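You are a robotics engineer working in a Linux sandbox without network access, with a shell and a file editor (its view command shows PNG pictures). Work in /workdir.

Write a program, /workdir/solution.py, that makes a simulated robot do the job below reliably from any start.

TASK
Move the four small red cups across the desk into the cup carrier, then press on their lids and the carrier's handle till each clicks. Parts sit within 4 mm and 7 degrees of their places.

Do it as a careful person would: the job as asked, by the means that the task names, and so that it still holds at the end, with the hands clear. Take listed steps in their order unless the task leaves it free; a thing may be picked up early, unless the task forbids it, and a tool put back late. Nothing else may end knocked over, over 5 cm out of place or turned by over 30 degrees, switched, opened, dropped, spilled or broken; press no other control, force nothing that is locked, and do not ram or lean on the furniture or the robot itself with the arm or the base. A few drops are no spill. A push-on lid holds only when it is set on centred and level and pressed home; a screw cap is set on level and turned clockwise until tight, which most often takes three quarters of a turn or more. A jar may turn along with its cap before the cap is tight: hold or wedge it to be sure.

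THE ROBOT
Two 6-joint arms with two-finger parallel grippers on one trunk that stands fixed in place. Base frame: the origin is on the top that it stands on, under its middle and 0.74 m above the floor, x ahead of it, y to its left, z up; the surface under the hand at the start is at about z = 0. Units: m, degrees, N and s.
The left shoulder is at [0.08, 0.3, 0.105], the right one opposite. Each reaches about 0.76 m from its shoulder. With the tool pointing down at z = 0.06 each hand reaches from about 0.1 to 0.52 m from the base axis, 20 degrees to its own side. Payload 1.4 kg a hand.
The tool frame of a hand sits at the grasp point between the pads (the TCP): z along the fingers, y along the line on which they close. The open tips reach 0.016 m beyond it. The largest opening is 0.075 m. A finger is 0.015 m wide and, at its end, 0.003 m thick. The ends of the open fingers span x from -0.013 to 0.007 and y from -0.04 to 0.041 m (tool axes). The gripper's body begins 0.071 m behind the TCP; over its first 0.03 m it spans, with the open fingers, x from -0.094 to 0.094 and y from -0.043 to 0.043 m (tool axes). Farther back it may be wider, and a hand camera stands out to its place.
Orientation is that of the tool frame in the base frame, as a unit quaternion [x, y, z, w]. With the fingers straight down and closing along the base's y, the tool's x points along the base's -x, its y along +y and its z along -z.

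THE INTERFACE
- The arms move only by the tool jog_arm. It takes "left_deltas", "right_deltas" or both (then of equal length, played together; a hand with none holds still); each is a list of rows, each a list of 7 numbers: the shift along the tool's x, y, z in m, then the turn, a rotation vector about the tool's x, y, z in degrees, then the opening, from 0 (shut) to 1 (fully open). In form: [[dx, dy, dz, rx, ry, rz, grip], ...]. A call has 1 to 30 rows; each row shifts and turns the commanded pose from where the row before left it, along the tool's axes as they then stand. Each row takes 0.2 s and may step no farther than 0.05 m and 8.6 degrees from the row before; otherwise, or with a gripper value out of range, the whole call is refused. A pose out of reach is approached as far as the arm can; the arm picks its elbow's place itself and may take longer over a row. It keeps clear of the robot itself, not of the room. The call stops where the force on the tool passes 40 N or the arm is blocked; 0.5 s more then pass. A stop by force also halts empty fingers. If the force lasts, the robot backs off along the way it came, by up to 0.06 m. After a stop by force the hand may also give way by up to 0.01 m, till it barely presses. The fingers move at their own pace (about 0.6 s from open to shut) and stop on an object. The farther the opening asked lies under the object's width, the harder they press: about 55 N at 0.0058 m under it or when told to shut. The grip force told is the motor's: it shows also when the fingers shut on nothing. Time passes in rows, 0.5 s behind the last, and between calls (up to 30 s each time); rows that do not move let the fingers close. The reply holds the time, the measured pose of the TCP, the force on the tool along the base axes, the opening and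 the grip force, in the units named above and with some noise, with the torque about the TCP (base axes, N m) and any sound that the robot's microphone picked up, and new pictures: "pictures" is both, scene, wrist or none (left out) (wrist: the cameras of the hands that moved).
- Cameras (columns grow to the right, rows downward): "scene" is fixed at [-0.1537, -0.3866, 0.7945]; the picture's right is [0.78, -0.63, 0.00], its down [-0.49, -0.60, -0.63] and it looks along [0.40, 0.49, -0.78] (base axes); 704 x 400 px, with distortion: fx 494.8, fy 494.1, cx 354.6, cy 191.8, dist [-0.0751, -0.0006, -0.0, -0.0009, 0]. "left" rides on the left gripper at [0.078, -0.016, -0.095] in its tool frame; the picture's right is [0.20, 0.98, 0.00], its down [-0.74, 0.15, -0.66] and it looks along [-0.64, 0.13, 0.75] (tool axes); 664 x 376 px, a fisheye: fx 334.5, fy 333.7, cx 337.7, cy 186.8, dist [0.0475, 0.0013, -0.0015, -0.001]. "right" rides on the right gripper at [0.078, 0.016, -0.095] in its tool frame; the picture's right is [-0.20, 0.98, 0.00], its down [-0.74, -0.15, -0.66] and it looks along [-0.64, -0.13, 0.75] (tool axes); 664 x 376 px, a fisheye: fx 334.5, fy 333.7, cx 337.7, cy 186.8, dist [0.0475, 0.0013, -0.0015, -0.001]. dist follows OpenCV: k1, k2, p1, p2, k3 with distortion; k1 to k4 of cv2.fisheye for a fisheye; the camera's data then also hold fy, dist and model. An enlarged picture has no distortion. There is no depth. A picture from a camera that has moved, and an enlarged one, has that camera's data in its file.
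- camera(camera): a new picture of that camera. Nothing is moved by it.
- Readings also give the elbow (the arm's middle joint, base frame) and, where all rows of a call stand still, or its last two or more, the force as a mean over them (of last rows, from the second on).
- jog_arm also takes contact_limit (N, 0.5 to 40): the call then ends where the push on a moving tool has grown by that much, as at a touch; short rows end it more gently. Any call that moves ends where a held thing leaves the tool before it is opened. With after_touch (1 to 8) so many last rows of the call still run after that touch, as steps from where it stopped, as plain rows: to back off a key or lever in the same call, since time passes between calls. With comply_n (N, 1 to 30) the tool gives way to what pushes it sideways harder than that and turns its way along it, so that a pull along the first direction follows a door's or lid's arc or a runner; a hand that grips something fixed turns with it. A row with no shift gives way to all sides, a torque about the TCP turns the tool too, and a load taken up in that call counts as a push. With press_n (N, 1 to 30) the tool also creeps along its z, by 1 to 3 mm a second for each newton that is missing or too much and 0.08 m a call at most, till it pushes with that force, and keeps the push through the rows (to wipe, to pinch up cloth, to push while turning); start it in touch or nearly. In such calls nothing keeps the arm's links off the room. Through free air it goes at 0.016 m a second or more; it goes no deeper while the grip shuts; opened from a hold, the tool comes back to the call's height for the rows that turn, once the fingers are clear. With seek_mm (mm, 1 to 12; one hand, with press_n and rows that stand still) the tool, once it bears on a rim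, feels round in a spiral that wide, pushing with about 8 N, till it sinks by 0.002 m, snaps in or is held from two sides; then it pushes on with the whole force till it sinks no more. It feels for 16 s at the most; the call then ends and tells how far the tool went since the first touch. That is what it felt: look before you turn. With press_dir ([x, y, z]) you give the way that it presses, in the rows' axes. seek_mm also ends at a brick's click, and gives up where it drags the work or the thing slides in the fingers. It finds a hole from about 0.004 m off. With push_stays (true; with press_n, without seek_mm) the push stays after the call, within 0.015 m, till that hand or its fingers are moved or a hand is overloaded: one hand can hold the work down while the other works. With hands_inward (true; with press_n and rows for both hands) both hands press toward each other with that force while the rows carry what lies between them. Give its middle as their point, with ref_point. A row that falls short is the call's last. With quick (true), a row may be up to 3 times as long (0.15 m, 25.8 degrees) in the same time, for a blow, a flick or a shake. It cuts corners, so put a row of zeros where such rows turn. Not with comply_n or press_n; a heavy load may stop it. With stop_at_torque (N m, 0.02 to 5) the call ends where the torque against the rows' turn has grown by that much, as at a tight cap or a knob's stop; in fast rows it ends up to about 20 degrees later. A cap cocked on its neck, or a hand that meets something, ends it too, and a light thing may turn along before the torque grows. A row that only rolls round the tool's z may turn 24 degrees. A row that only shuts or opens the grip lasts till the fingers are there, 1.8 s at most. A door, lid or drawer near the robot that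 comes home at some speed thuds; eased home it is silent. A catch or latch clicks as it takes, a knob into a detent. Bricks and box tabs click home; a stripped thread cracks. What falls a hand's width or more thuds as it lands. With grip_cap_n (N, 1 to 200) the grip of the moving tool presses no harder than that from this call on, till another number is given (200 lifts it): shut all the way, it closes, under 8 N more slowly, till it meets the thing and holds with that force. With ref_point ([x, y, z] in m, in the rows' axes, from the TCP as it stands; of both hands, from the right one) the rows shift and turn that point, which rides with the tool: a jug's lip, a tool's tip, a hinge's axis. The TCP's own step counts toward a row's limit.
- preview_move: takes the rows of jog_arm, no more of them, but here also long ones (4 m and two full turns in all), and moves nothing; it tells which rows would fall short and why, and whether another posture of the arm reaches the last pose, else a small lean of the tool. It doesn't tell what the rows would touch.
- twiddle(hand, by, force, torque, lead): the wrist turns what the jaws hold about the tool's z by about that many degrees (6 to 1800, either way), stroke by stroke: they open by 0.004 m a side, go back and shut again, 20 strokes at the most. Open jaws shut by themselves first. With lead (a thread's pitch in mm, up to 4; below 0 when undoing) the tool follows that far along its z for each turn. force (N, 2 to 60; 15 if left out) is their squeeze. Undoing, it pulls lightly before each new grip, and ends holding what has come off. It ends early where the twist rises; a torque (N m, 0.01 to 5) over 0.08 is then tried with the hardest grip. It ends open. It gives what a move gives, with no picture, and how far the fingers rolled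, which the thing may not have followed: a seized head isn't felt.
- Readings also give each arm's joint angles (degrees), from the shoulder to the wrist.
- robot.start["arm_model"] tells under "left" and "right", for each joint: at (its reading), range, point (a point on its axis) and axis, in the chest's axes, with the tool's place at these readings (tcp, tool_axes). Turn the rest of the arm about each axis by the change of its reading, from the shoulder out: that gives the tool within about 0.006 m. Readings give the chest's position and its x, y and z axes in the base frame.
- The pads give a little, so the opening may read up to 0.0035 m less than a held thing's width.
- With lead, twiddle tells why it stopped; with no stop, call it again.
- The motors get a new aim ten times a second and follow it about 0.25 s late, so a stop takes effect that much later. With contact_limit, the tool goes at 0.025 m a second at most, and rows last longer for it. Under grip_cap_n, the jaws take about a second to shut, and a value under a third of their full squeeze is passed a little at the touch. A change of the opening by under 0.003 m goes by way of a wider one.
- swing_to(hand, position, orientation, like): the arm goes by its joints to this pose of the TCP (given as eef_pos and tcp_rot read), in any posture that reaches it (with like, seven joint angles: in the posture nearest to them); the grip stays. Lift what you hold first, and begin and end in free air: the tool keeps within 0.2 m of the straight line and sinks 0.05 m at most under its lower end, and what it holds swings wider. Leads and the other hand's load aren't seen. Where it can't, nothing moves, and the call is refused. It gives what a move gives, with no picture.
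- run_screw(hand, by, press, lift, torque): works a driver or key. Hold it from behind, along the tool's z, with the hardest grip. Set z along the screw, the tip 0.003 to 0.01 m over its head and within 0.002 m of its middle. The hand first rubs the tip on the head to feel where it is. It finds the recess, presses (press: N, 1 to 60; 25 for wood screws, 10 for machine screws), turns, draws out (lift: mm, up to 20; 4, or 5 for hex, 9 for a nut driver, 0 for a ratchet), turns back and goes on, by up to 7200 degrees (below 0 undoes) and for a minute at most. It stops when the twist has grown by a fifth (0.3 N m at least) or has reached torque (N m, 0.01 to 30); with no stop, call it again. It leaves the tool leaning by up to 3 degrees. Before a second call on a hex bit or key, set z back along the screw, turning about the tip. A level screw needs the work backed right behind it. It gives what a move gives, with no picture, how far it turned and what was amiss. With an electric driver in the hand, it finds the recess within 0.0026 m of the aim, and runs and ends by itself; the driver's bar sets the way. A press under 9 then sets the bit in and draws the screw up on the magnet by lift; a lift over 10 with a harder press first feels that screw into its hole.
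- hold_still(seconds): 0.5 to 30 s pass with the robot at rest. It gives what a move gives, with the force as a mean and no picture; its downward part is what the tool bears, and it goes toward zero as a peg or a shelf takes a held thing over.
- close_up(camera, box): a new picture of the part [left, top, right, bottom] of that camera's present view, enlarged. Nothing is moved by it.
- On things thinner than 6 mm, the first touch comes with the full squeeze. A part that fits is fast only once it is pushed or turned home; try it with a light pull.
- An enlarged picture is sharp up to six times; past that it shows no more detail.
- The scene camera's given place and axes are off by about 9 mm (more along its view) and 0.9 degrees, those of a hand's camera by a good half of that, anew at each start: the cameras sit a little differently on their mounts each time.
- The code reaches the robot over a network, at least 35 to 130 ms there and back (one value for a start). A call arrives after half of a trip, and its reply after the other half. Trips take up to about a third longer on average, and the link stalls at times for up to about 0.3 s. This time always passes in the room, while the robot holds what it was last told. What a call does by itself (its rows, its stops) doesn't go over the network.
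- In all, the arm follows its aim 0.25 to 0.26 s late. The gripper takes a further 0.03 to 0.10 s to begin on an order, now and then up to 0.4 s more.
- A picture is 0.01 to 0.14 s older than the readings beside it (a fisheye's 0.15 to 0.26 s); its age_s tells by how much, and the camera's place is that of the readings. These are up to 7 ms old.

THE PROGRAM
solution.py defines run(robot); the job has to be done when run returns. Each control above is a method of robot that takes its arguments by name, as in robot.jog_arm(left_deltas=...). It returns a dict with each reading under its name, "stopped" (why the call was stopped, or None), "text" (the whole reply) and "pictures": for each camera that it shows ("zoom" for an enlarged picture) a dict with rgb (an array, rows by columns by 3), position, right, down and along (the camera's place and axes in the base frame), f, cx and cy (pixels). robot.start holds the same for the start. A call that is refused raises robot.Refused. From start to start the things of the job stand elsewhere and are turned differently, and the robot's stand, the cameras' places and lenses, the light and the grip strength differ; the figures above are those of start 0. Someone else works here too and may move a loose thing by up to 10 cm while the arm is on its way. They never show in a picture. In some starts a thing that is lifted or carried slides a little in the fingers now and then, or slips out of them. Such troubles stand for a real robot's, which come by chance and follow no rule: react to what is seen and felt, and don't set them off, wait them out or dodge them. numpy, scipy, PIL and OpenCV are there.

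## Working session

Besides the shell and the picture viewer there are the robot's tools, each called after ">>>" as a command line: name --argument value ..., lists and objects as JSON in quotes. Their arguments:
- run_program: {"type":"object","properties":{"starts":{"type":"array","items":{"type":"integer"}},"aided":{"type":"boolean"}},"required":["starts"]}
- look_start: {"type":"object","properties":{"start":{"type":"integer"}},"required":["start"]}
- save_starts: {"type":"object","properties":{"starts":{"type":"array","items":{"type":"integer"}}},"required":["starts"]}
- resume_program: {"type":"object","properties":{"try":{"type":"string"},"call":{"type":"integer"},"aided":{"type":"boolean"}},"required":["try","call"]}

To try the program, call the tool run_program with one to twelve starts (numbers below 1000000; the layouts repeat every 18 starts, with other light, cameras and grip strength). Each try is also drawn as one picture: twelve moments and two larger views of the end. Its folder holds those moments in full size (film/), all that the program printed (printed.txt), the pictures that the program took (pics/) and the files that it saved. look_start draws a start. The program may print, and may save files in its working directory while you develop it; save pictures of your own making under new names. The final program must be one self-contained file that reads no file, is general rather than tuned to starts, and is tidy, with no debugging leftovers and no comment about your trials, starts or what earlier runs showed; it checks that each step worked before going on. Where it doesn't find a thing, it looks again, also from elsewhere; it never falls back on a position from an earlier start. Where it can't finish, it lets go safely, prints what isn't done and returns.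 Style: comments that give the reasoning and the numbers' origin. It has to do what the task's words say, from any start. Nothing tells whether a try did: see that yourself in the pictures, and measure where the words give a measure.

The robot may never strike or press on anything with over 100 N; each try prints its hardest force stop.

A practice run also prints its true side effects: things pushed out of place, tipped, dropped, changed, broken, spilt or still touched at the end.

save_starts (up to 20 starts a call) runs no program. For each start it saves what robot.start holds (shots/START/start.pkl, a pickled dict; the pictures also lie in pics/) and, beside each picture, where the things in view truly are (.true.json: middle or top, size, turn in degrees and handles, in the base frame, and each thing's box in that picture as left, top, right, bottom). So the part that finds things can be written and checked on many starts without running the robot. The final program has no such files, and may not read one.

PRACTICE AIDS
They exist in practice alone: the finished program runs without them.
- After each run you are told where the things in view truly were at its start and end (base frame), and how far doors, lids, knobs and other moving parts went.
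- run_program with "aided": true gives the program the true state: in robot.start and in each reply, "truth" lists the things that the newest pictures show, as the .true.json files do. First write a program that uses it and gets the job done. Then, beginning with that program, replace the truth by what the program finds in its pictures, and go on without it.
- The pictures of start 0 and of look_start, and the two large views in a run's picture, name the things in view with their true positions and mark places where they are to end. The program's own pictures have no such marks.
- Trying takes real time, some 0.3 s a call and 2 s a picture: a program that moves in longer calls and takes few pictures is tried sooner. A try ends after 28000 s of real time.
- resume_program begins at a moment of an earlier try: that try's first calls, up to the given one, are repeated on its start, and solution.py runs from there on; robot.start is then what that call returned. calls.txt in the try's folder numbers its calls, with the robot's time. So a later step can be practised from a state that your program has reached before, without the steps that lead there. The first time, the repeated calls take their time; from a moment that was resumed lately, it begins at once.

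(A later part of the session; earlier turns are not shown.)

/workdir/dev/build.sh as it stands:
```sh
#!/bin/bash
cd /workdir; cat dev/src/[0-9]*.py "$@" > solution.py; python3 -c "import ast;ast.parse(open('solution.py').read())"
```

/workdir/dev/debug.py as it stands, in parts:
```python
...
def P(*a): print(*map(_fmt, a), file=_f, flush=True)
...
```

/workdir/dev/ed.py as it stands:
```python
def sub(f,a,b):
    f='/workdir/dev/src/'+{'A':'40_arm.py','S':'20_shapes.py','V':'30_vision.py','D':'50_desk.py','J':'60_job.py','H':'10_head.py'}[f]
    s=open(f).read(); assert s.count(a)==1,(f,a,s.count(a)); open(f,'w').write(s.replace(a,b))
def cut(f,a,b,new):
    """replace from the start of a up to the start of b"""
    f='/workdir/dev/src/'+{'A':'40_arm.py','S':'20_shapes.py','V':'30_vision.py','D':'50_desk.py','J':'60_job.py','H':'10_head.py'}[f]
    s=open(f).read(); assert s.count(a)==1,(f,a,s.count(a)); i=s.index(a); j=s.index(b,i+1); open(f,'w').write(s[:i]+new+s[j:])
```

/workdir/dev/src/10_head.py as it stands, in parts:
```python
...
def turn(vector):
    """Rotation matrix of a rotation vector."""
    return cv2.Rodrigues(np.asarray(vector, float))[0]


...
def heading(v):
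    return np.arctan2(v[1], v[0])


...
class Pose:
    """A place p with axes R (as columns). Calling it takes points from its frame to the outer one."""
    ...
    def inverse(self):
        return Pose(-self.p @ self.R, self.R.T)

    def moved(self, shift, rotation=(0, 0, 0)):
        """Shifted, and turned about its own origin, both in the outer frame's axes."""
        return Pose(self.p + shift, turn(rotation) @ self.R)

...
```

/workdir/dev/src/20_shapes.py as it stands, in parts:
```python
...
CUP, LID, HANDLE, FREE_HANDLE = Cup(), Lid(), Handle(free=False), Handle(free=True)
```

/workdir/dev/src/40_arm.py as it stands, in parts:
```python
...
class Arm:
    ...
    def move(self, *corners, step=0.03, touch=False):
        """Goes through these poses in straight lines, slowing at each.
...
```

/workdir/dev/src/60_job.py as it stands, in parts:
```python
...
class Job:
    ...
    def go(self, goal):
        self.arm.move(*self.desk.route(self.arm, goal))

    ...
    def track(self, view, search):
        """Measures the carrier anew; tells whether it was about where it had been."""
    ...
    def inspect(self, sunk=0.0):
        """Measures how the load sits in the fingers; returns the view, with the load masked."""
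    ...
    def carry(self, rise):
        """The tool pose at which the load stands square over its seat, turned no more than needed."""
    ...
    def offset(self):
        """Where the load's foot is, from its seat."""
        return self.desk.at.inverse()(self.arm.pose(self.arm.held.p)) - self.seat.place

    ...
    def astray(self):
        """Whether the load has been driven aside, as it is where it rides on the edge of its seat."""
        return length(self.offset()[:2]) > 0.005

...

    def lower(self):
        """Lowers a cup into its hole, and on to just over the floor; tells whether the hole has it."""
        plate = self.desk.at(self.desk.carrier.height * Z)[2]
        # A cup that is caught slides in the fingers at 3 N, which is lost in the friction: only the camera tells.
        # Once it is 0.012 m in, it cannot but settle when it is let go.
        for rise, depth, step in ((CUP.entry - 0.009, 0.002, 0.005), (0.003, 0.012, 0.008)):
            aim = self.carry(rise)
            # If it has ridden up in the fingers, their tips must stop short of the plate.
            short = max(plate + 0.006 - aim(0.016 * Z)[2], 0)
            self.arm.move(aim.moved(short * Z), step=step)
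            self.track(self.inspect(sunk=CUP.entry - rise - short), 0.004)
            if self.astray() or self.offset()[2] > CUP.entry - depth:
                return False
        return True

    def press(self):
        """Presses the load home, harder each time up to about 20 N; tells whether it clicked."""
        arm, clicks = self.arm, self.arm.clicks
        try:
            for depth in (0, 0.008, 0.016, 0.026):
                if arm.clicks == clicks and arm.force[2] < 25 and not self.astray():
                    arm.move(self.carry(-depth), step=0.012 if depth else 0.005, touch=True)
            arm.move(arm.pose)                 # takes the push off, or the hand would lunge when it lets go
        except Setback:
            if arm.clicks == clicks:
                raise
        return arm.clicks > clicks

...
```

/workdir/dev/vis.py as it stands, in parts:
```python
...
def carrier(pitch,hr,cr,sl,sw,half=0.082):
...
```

```bash
cd /workdir/dev; python3 - <<'E'
from ed import *
cut('J','    def lower(self):','    def press(self):','''    def sink(self, rise, step):
        """Lowers a cup to this height over its seat; returns how deep its foot is seen to be in the hole."""
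        aim = self.carry(rise)
        # If it has ridden up in the fingers, their tips must stop short of the plate.
        short = max(self.desk.at(self.desk.carrier.height * Z)[2] + 0.006 - aim(0.016 * Z)[2], 0)
        self.arm.move(aim.moved(short * Z), step=step)
        # A cup that is caught slides in the fingers at 3 N, which is lost in the friction: only the camera tells.
        self.track(self.inspect(sunk=CUP.entry - rise - short), 0.004)
        return CUP.entry - self.offset()[2]

    def lower(self):
        """Lowers a cup into its hole, and on to just over the floor; tells whether the hole has it."""
        # Deep in the hole it may bind and lean a little, but from there it settles when it is let go.
        return self.sink(CUP.entry - 0.009, 0.005) > 0.002 and not self.astray() and self.sink(0.003, 0.008) > 0.012

''')
E
cat > stress.py <<'E'

# ---- stress: wrong first guess of the slot; cups pushed up in the fingers after the grasp ----
_fc = Job.find_carrier
def _find(s):
    p = _fc(s)
    if s.desk.at is None: p = Pose(p.p, p.R @ turn(-np.pi / 2 * Z * (abs(heading(p.R[:, 0])) > 0.8)))
    return p
Job.find_carrier = _find
_tk = Job.take; _PUSH = [0.014, 0.020, 0.026, 0.032]
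def _take(s, shape, thing, hold):
    _tk(s, shape, thing, hold)
    if shape is CUP and _PUSH:
        a = s.arm; d = _PUSH.pop(0); top = a.pose
        a.move((s.origin @ a.held.inverse()).moved(-d * Z), step=0.008); a.move(top.moved(0.01 * Z), step=0.012); P('PUSHED', d)
Job.take = _take
E
./build.sh dev/debug.py dev/stress.py
```

```text
(no output)
```

>>> run_program --starts '[3,5,11,16]'

```text
start 3: the program ran to its end; ended at 512 s after 312 calls; force stops 0; side effects: none; picture: runs/042_start3/film.png
truly, at the start (base frame, m): small red cup middle [0.381, 0.361, 0.048], turned -9.0 degrees; small red cup middle [0.438, 0.242, 0.048], turned -120.0 degrees; small red cup middle [0.251, 0.321, 0.048], turned 137.0 degrees; small red cup middle [0.334, 0.246, 0.048], turned -95.0 degrees; small black lid middle [0.39, -0.05, 0.018], turned -90.0 degrees; small black lid middle [0.385, -0.144, 0.018], turned -90.0 degrees; small black lid middle [0.273, -0.136, 0.018], turned 68.0 degrees; small black lid middle [0.128, -0.031, 0.008], turned 87.0 degrees; carrier handle middle [0.465, 0.095, 0.071], turned -90.0 degrees; driver module middle [0.36, -0.284, 0.024], turned -90.0 degrees; encoder knob middle [0.43, -0.33, 0.028], turned -90.0 degrees; display module middle [0.43, -0.255, 0.022], turned -90.0 degrees; driver module middle [0.36, -0.337, 0.024], turned -90.0 degrees; driver module middle [0.36, -0.231, 0.024], turned -90.0 degrees; plug-in relay middle [0.29, -0.325, 0.033], turned -90.0 degrees; plug-in relay middle [0.29, -0.25, 0.033], turned -90.0 degrees
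truly, at the end (base frame, m): small red cup middle [0.282, 0.052, 0.051], turned -74.0 degrees; small red cup middle [0.282, 0.138, 0.051], turned -146.0 degrees; small red cup middle [0.369, 0.052, 0.051], turned 89.0 degrees; small red cup middle [0.368, 0.138, 0.051], turned -110.0 degrees; small black lid middle [0.369, 0.052, 0.092], turned -96.0 degrees; small black lid middle [0.282, 0.052, 0.092], turned -72.0 degrees; small black lid middle [0.282, 0.138, 0.092], turned 95.0 degrees; small black lid middle [0.368, 0.138, 0.092], turned 136.0 degrees; carrier handle middle [0.325, 0.095, 0.088], turned -90.0 degrees; plug-in relay middle [0.29, -0.325, 0.033], turned -90.0 degrees; driver module middle [0.36, -0.337, 0.024], turned -90.0 degrees; plug-in relay middle [0.29, -0.25, 0.033], turned -90.0 degrees; driver module middle [0.36, -0.284, 0.024], turned -90.0 degrees; controller main board middle [0.35, -0.505, 0.027], turned -90.0 degrees; controller kit board middle [0.36, -0.505, 0.01], turned -90.0 degrees; encoder knob middle [0.43, -0.33, 0.028], turned -90.0 degrees
Done: the four cups are in the carrier, and their lids and the handle have clicked home.

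start 5: the program ran to its end; ended at 537 s after 297 calls; force stops 0; side effects: none; picture: runs/042_start5/film.png
truly, at the start (base frame, m): small red cup middle [0.363, 0.319, 0.048], turned -55.0 degrees; small red cup middle [0.388, 0.192, 0.048], turned -120.0 degrees; small red cup middle [0.172, 0.223, 0.048], turned -24.0 degrees; small red cup middle [0.267, 0.316, 0.048], turned 177.0 degrees; small black lid middle [0.321, -0.127, 0.018], turned -89.0 degrees; small black lid middle [0.422, -0.202, 0.018], turned -104.0 degrees; small black lid middle [0.225, -0.103, 0.018], turned -90.0 degrees; small black lid middle [0.197, -0.192, 0.018], turned -74.0 degrees; carrier handle middle [0.415, 0.045, 0.071], turned -90.0 degrees; display module middle [0.38, -0.305, 0.022], turned -90.0 degrees; encoder knob middle [0.38, -0.38, 0.028], turned -90.0 degrees; driver module middle [0.31, -0.281, 0.024], turned -90.0 degrees; driver module middle [0.31, -0.334, 0.024], turned -90.0 degrees; driver module middle [0.31, -0.387, 0.024], turned -90.0 degrees; plug-in relay middle [0.24, -0.3, 0.033], turned -90.0 degrees; plug-in relay middle [0.24, -0.375, 0.033], turned -90.0 degrees
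truly, at the end (base frame, m): small red cup middle [0.319, 0.088, 0.051], turned -91.0 degrees; small red cup middle [0.232, 0.088, 0.051], turned -155.0 degrees; small red cup middle [0.233, 0.002, 0.051], turned -84.0 degrees; small red cup middle [0.319, 0.002, 0.051], turned 131.0 degrees; small black lid middle [0.232, 0.088, 0.092], turned -62.0 degrees; small black lid middle [0.233, 0.002, 0.092], turned -103.0 degrees; small black lid middle [0.319, 0.088, 0.092], turned -63.0 degrees; small black lid middle [0.319, 0.002, 0.092], turned -47.0 degrees; carrier handle middle [0.275, 0.045, 0.088], turned -90.0 degrees; plug-in relay middle [0.24, -0.375, 0.033], turned -90.0 degrees; driver module middle [0.31, -0.387, 0.024], turned -90.0 degrees; plug-in relay middle [0.24, -0.3, 0.033], turned -90.0 degrees; driver module middle [0.31, -0.334, 0.024], turned -90.0 degrees; encoder knob middle [0.38, -0.38, 0.028], turned -90.0 degrees; driver module middle [0.31, -0.281, 0.024], turned -90.0 degrees; display module middle [0.38, -0.305, 0.022], turned -90.0 degrees
Done: the four cups are in the carrier, and their lids and the handle have clicked home.

start 11: the program ran to its end; ended at 495 s after 300 calls; force stops 0; side effects: none; picture: runs/042_start11/film.png
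truly, at the start (base frame, m): small red cup middle [0.491, 0.328, 0.048], turned -64.0 degrees; small red cup middle [0.438, 0.192, 0.048], turned -120.0 degrees; small red cup middle [0.339, 0.238, 0.048], turned 99.0 degrees; small red cup middle [0.241, 0.271, 0.048], turned 177.0 degrees; small black lid middle [0.492, -0.196, 0.018], turned 5.0 degrees; small black lid middle [0.379, -0.184, 0.018], turned -5.0 degrees; small black lid middle [0.275, -0.103, 0.018], turned -90.0 degrees; small black lid middle [0.187, -0.192, 0.013], turned -130.0 degrees; carrier handle middle [0.465, 0.045, 0.071], turned -90.0 degrees; display module middle [0.43, -0.305, 0.022], turned -90.0 degrees; driver module middle [0.36, -0.281, 0.024], turned -90.0 degrees; driver module middle [0.36, -0.334, 0.024], turned -90.0 degrees; encoder knob middle [0.43, -0.38, 0.028], turned -90.0 degrees; plug-in relay middle [0.29, -0.3, 0.033], turned -90.0 degrees; driver module middle [0.36, -0.387, 0.024], turned -90.0 degrees; plug-in relay middle [0.29, -0.375, 0.033], turned -90.0 degrees
truly, at the end (base frame, m): small red cup middle [0.283, 0.088, 0.051], turned -118.0 degrees; small red cup middle [0.282, 0.002, 0.051], turned -156.0 degrees; small red cup middle [0.368, 0.088, 0.051], turned 74.0 degrees; small red cup middle [0.368, 0.002, 0.051], turned 137.0 degrees; small black lid middle [0.368, 0.002, 0.092], turned 37.0 degrees; small black lid middle [0.282, 0.002, 0.092], turned 28.0 degrees; small black lid middle [0.368, 0.088, 0.092], turned -63.0 degrees; small black lid middle [0.283, 0.088, 0.092], turned -143.0 degrees; carrier handle middle [0.325, 0.045, 0.088], turned -90.0 degrees; plug-in relay middle [0.29, -0.375, 0.033], turned -90.0 degrees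; plug-in relay middle [0.29, -0.3, 0.033], turned -90.0 degrees; driver module middle [0.36, -0.387, 0.024], turned -90.0 degrees; driver module middle [0.36, -0.334, 0.024], turned -90.0 degrees; driver module middle [0.36, -0.281, 0.024], turned -90.0 degrees; encoder knob middle [0.43, -0.38, 0.028], turned -90.0 degrees; display module middle [0.43, -0.305, 0.022], turned -90.0 degrees
Done: the four cups are in the carrier, and their lids and the handle have clicked home.

start 16: the program ran to its end; ended at 452 s after 274 calls; force stops 0; side effects: none; picture: runs/042_start16/film.png
truly, at the start (base frame, m): small red cup middle [0.399, 0.481, 0.048], turned -165.0 degrees; small red cup middle [0.388, 0.392, 0.048], turned -120.0 degrees; small red cup middle [0.318, 0.481, 0.048], turned -102.0 degrees; small red cup middle [0.173, 0.478, 0.048], turned 173.0 degrees; small black lid middle [0.325, 0.064, 0.018], turned 103.0 degrees; small black lid middle [0.429, 0.037, 0.018], turned 179.0 degrees; small black lid middle [0.228, 0.018, 0.018], turned -100.0 degrees; small black lid middle [0.022, 0.125, 0.008], turned 124.0 degrees; carrier handle middle [0.411, 0.245, 0.072], turned -90.0 degrees; encoder knob middle [0.38, -0.18, 0.028], turned -90.0 degrees; controller main board middle [0.3, -0.355, 0.027], turned -90.0 degrees; controller kit board middle [0.31, -0.355, 0.01], turned -90.0 degrees; cup leaflet middle [0.582, 0.26, 0.133], turned -90.0 degrees; driver module middle [0.31, -0.187, 0.024], turned -90.0 degrees; cup practice board middle [0.31, 0.26, 0.015], turned -90.0 degrees; cup carrier middle [0.275, 0.245, 0.029], turned -90.0 degrees
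truly, at the end (base frame, m): small red cup middle [0.233, 0.288, 0.051], turned 175.0 degrees; small red cup middle [0.232, 0.202, 0.051], turned -159.0 degrees; small red cup middle [0.319, 0.288, 0.051], turned -140.0 degrees; small red cup middle [0.319, 0.202, 0.051], turned 93.0 degrees; small black lid middle [0.233, 0.288, 0.092], turned 155.0 degrees; small black lid middle [0.319, 0.202, 0.092], turned -151.0 degrees; small black lid middle [0.319, 0.288, 0.092], turned -44.0 degrees; small black lid middle [0.232, 0.202, 0.092], turned 106.0 degrees; carrier handle middle [0.275, 0.245, 0.088], turned -90.0 degrees; controller main board middle [0.3, -0.355, 0.027], turned -90.0 degrees; controller kit board middle [0.31, -0.355, 0.01], turned -90.0 degrees; cup carrier middle [0.275, 0.245, 0.029], turned -90.0 degrees; cup practice board middle [0.31, 0.26, 0.015], turned -90.0 degrees; plug-in relay middle [0.24, -0.175, 0.033], turned -90.0 degrees; driver module middle [0.31, -0.187, 0.024], turned -90.0 degrees; encoder knob middle [0.38, -0.18, 0.028], turned -90.0 degrees
Done: the four cups are in the carrier, and their lids and the handle have clicked home.
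```

```bash
cd /workdir/runs; ls | tail -5; for s in 3 5 11 16; do echo "== $s"; grep -E 'carrier \[' 042_start$s/log.txt | awk '{for(i=1;i<=NF;i++) if($i=="yaw") printf "%d ", $(i+1)}' | cut -c1-220; echo; awk '/PUSHED/{print; f=1} f&&/inspect<align/{k=$1; if(!first||k==first){first=k; last=$0}} f&&/move<sink/{if(last){print substr(last,1,140); last=""}; print substr($0,1,75)} /sits<put cup/{f=0; first=""; print substr($0,1,130)}' 042_start$s/log.txt; done | head -70
```

```text
041_start1142
042_start11
042_start16
042_start3
042_start5
== 3
3 3 3 0 0 0 0 0 0 0 0 0 0 0 0 0 0 0 0 0 0 0 0 0 0 0 0 0 0 0 0 0 1 0 0 0 0 0 0 0 0 0 0 0 0 0 0 0 0 0 0 0 0 0 0 0 0 90 90 90 90 90 

PUSHED 0.014
   v36 inspect<align held0.933 [368.3,54.7,82.7] d [-0.2,0.1,0.2] tilt [0.3,-0.0] yaw -38.4 sup 0.81/0.50 seen 0.58 sd [0.3,0.2,0.3]
#47 94.2 l move<sink n5 [366.2,41.3,96.7] F [5.5,-4.9,2.6] gap 47.5 8N  err
#49 96.2 l move<sink n6 [364.6,44.8,73.5] F [5.5,-5.5,2.7] gap 47.5 8N  err
   v54 sits<put cup [370.7,49.5,17.1] d [-0.7,0.3,0.2] tilt [-0.6,0.5] yaw 0.5 sup 0.67/0.55 seen 1.00 sd [0.5,0.4,0.3]
PUSHED 0.02
   v71 inspect<align held0.942 [368.3,138.0,90.6] d [-0.0,0.0,0.0] tilt [-0.6,0.2] yaw -28.1 sup 0.85/0.58 seen 0.58 sd [0.3,0.2,0.2]
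#81 144.6 l move<sink n6 [369.2,130.3,95.2] F [-0.5,-0.7,2.8] gap 48.2 7N  
#83 146.7 l move<sink n6 [365.3,131.7,71.9] F [-0.5,-2.1,3.7] gap 48.2 7N  
   v88 sits<put cup [369.9,135.7,16.2] d [-0.4,-0.1,0.1] tilt [-0.3,0.5] yaw 0.9 sup 0.66/0.57 seen 1.00 sd [0.5,0.3,0.3]
PUSHED 0.026
   v105 inspect<align held0.943 [282.0,51.1,96.9] d [-0.7,0.7,0.3] tilt [0.5,0.9] yaw -48.2 sup 0.74/0.49 seen 0.56 sd [0.4,0.2,0.3]
#112 190.6 l move<sink n5 [278.7,41.9,93.3] F [-1.2,-0.5,4.5] gap 46.9 8N  
#114 192.6 l move<sink n6 [276.9,40.7,70.9] F [-0.8,1.1,3.0] gap 46.9 8N  e
   v119 sits<put cup [283.3,47.2,18.2] d [-0.4,0.4,0.3] tilt [-0.7,0.8] yaw 0.2 sup 0.65/0.53 seen 1.00 sd [0.5,0.4,0.3]
PUSHED 0.032
   v136 inspect<align held0.924 [278.0,137.6,98.2] d [-0.2,0.1,0.1] tilt [0.4,2.0] yaw -36.7 sup 0.84/0.54 seen 0.54 sd [0.2,0.2,0.2]
#142 234.3 l move<sink n6 [280.1,129.7,84.7] F [1.3,1.2,2.8] gap 47.0 7N  e
#144 236.0 l move<sink n4 [276.8,130.0,70.2] F [2.0,1.3,3.9] gap 47.0 8N  e
   v149 sits<put cup [283.8,134.4,16.0] d [-0.7,0.4,0.3] tilt [-0.3,0.6] yaw 0.5 sup 0.65/0.53 seen 1.00 sd [0.5,0.4,0.3]
== 5
2 2 2 0 0 0 0 0 0 0 0 0 0 0 0 0 0 0 0 0 0 0 0 0 0 0 0 0 0 0 0 -1 -1 0 0 0 0 0 0 0 0 0 0 0 0 0 0 0 0 0 90 90 90 90 90 90 90 

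PUSHED 0.014
   v36 inspect<align held0.914 [318.2,7.2,82.8] d [-0.0,0.1,0.1] tilt [1.3,2.3] yaw -48.9 sup 0.84/0.48 seen 0.61 sd [0.2,0.2,0.3]
#42 92.3 l move<sink n6 [324.9,8.9,92.1] F [4.2,-5.6,0.5] gap 49.2 5N  err 
#44 94.5 l move<sink n6 [323.9,8.4,70.1] F [-0.9,0.8,2.6] gap 49.2 5N  err 
   v49 sits<put cup [321.1,-0.3,16.0] d [0.0,-0.2,0.0] tilt [-0.4,0.1] yaw 0.5 sup 0.76/0.56 seen 0.89 sd [0.5,0.5,0.3]
PUSHED 0.02
   v66 inspect<align held0.905 [234.0,6.3,94.9] d [-0.1,0.2,0.1] tilt [1.5,0.8] yaw -59.2 sup 0.91/0.54 seen 0.58 sd [0.2,0.2,0.2]
#69 141.7 l move<sink n6 [239.2,10.2,85.9] F [-0.2,-0.5,2.4] gap 48.5 5N  e
#71 143.8 l move<sink n5 [240.0,9.9,64.5] F [-0.9,-0.7,4.2] gap 48.5 5N  er
   v76 sits<put cup [235.8,-0.2,16.8] d [-0.2,0.3,0.1] tilt [-0.6,0.3] yaw 0.3 sup 0.72/0.57 seen 0.90 sd [0.5,0.5,0.3]
PUSHED 0.026
   v93 inspect<align held0.902 [319.8,93.0,101.7] d [-0.2,0.9,0.3] tilt [-0.4,-2.2] yaw -39.0 sup 0.73/0.42 seen 0.54 sd [0.3,0.2,0.2]
#97 189.0 l move<sink n6 [323.1,93.3,74.7] F [0.6,0.6,2.9] gap 48.2 3N  err
#99 190.8 l move<sink n4 [323.0,93.2,65.2] F [1.2,0.5,3.2] gap 48.2 4N  err
   v104 sits<put cup [321.5,86.9,14.5] d [-0.2,0.0,-0.1] tilt [-0.2,0.2] yaw 0.2 sup 0.66/0.51 seen 1.00 sd [0.6,0.4,0.4]
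PUSHED 0.032
   v121 inspect<align held0.902 [228.7,96.7,100.9] d [-1.8,1.7,0.8] tilt [1.5,0.8] yaw -51.0 sup 0.89/0.65 seen 0.47 sd [0.2,0.2,0.2]
#129 237.8 l move<sink n5 [238.7,94.3,71.2] F [1.1,0.2,3.0] gap 44.4 9N  er
#131 239.6 l move<sink n3 [237.8,95.9,63.8] F [4.5,-2.6,1.4] gap 44.4 10N  
   v136 sits<put cup [235.5,86.9,15.0] d [-0.0,0.2,-0.1] tilt [-0.2,0.3] yaw 0.1 sup 0.65/0.55 seen 1.00 sd [0.5,0.6,0.3]
== 11
1 1 1 0 0 0 0 0 0 0 0 0 0 0 0 0 0 0 0 0 0 0 0 0 0 0 0 0 0 0 0 0 4 4 0 0 0 0 0 0 0 0 0 0 0 0 0 0 0 0 0 0 0 0 90 90 90 90 90 

PUSHED 0.014
   v36 inspect<align held0.924 [373.8,3.5,77.7] d [1.3,1.6,3.2] tilt [-0.4,-0.4] yaw -43.3 sup 0.73/0.48 seen 0.64 sd [0.2,0.2,0.5]
#43 84.2 l move<sink n6 [371.1,-1.5,94.2] F [7.5,-8.3,3.1] gap 46.7 9N  err
#45 86.1 l move<sink n5 [368.9,0.3,72.6] F [7.2,-7.4,2.2] gap 46.7 10N  err
   v50 sits<put cup [372.1,-0.5,15.4] d [-0.2,0.2,0.2] tilt [-0.4,0.2] yaw 0.4 sup 0.71/0.54 seen 0.96 sd [0.5,0.4,0.3]
PUSHED 0.02
   v67 inspect<align held0.924 [369.5,86.6,73.1] d [-2.3,1.1,1.8] tilt [0.1,2.7] yaw -34.8 sup 0.83/0.48 seen 0.65 sd [0.2,0.2,0.3]
#74 130.1 l move<sink n5 [365.9,88.9,102.1] F [6.4,-4.1,1.3] gap 48.5 9N  e
#76 132.2 l move<sink n6 [368.6,87.8,80.8] F [-0.5,-0.7,2.5] gap 48.5 9N  e
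   v81 sits<put cup [371.9,85.7,14.8] d [-0.1,-0.2,0.0] tilt [-0.4,0.2] yaw 0.7 sup 0.74/0.58 seen 0.92 sd [0.5,0.4,0.3]
PUSHED 0.026
   v100 inspect<align held0.925 [283.9,3.1,87.8] d [-0.1,0.1,0.1] tilt [1.4,1.9] yaw -52.9 sup 0.82/0.57 seen 0.56 sd [0.2,0.1,0.2]
#105 173.0 l move<sink n6 [284.2,-3.3,88.0] F [1.9,0.0,3.8] gap 47.3 7N  er
#107 175.1 l move<sink n6 [281.8,-0.4,66.6] F [4.8,-5.2,0.9] gap 47.3 7N  e
   v112 sits<put cup [285.1,-3.1,16.1] d [-0.1,-0.0,0.0] tilt [-0.5,0.4] yaw 0.4 sup 0.72/0.57 seen 0.91 sd [0.5,0.5,0.3]
PUSHED 0.032
   v129 inspect<align held0.912 [277.3,89.6,93.0] d [-0.1,0.1,0.1] tilt [0.6,2.1] yaw -44.3 sup 0.76/0.53 seen 0.56 sd [0.2,0.2,0.2]
#133 217.7 l move<sink n6 [284.0,85.6,82.5] F [0.2,0.4,2.3] gap 49.0 5N  er
#135 219.8 l move<sink n5 [284.3,86.4,65.7] F [0.3,-0.2,3.1] gap 49.0 4N  e
   v140 sits<put cup [285.2,84.4,14.9] d [0.2,-0.1,-0.3] tilt [-0.1,0.4] yaw 0.3 sup 0.75/0.62 seen 0.91 sd [0.5,0.4,0.3]
== 16
```

```bash
cd /workdir/dev; ./build.sh; cp ../solution.py final_043.py; cp -r src src_v12; awk 'length>120' ../solution.py; python3 -m pyflakes ../solution.py 2>&1 | head; grep -c '' ../solution.py; grep -n -E 'open\(|pickle|truth\b.*=|stress' ../solution.py | head
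```

```text
python3.13: No module named pyflakes
1480
```

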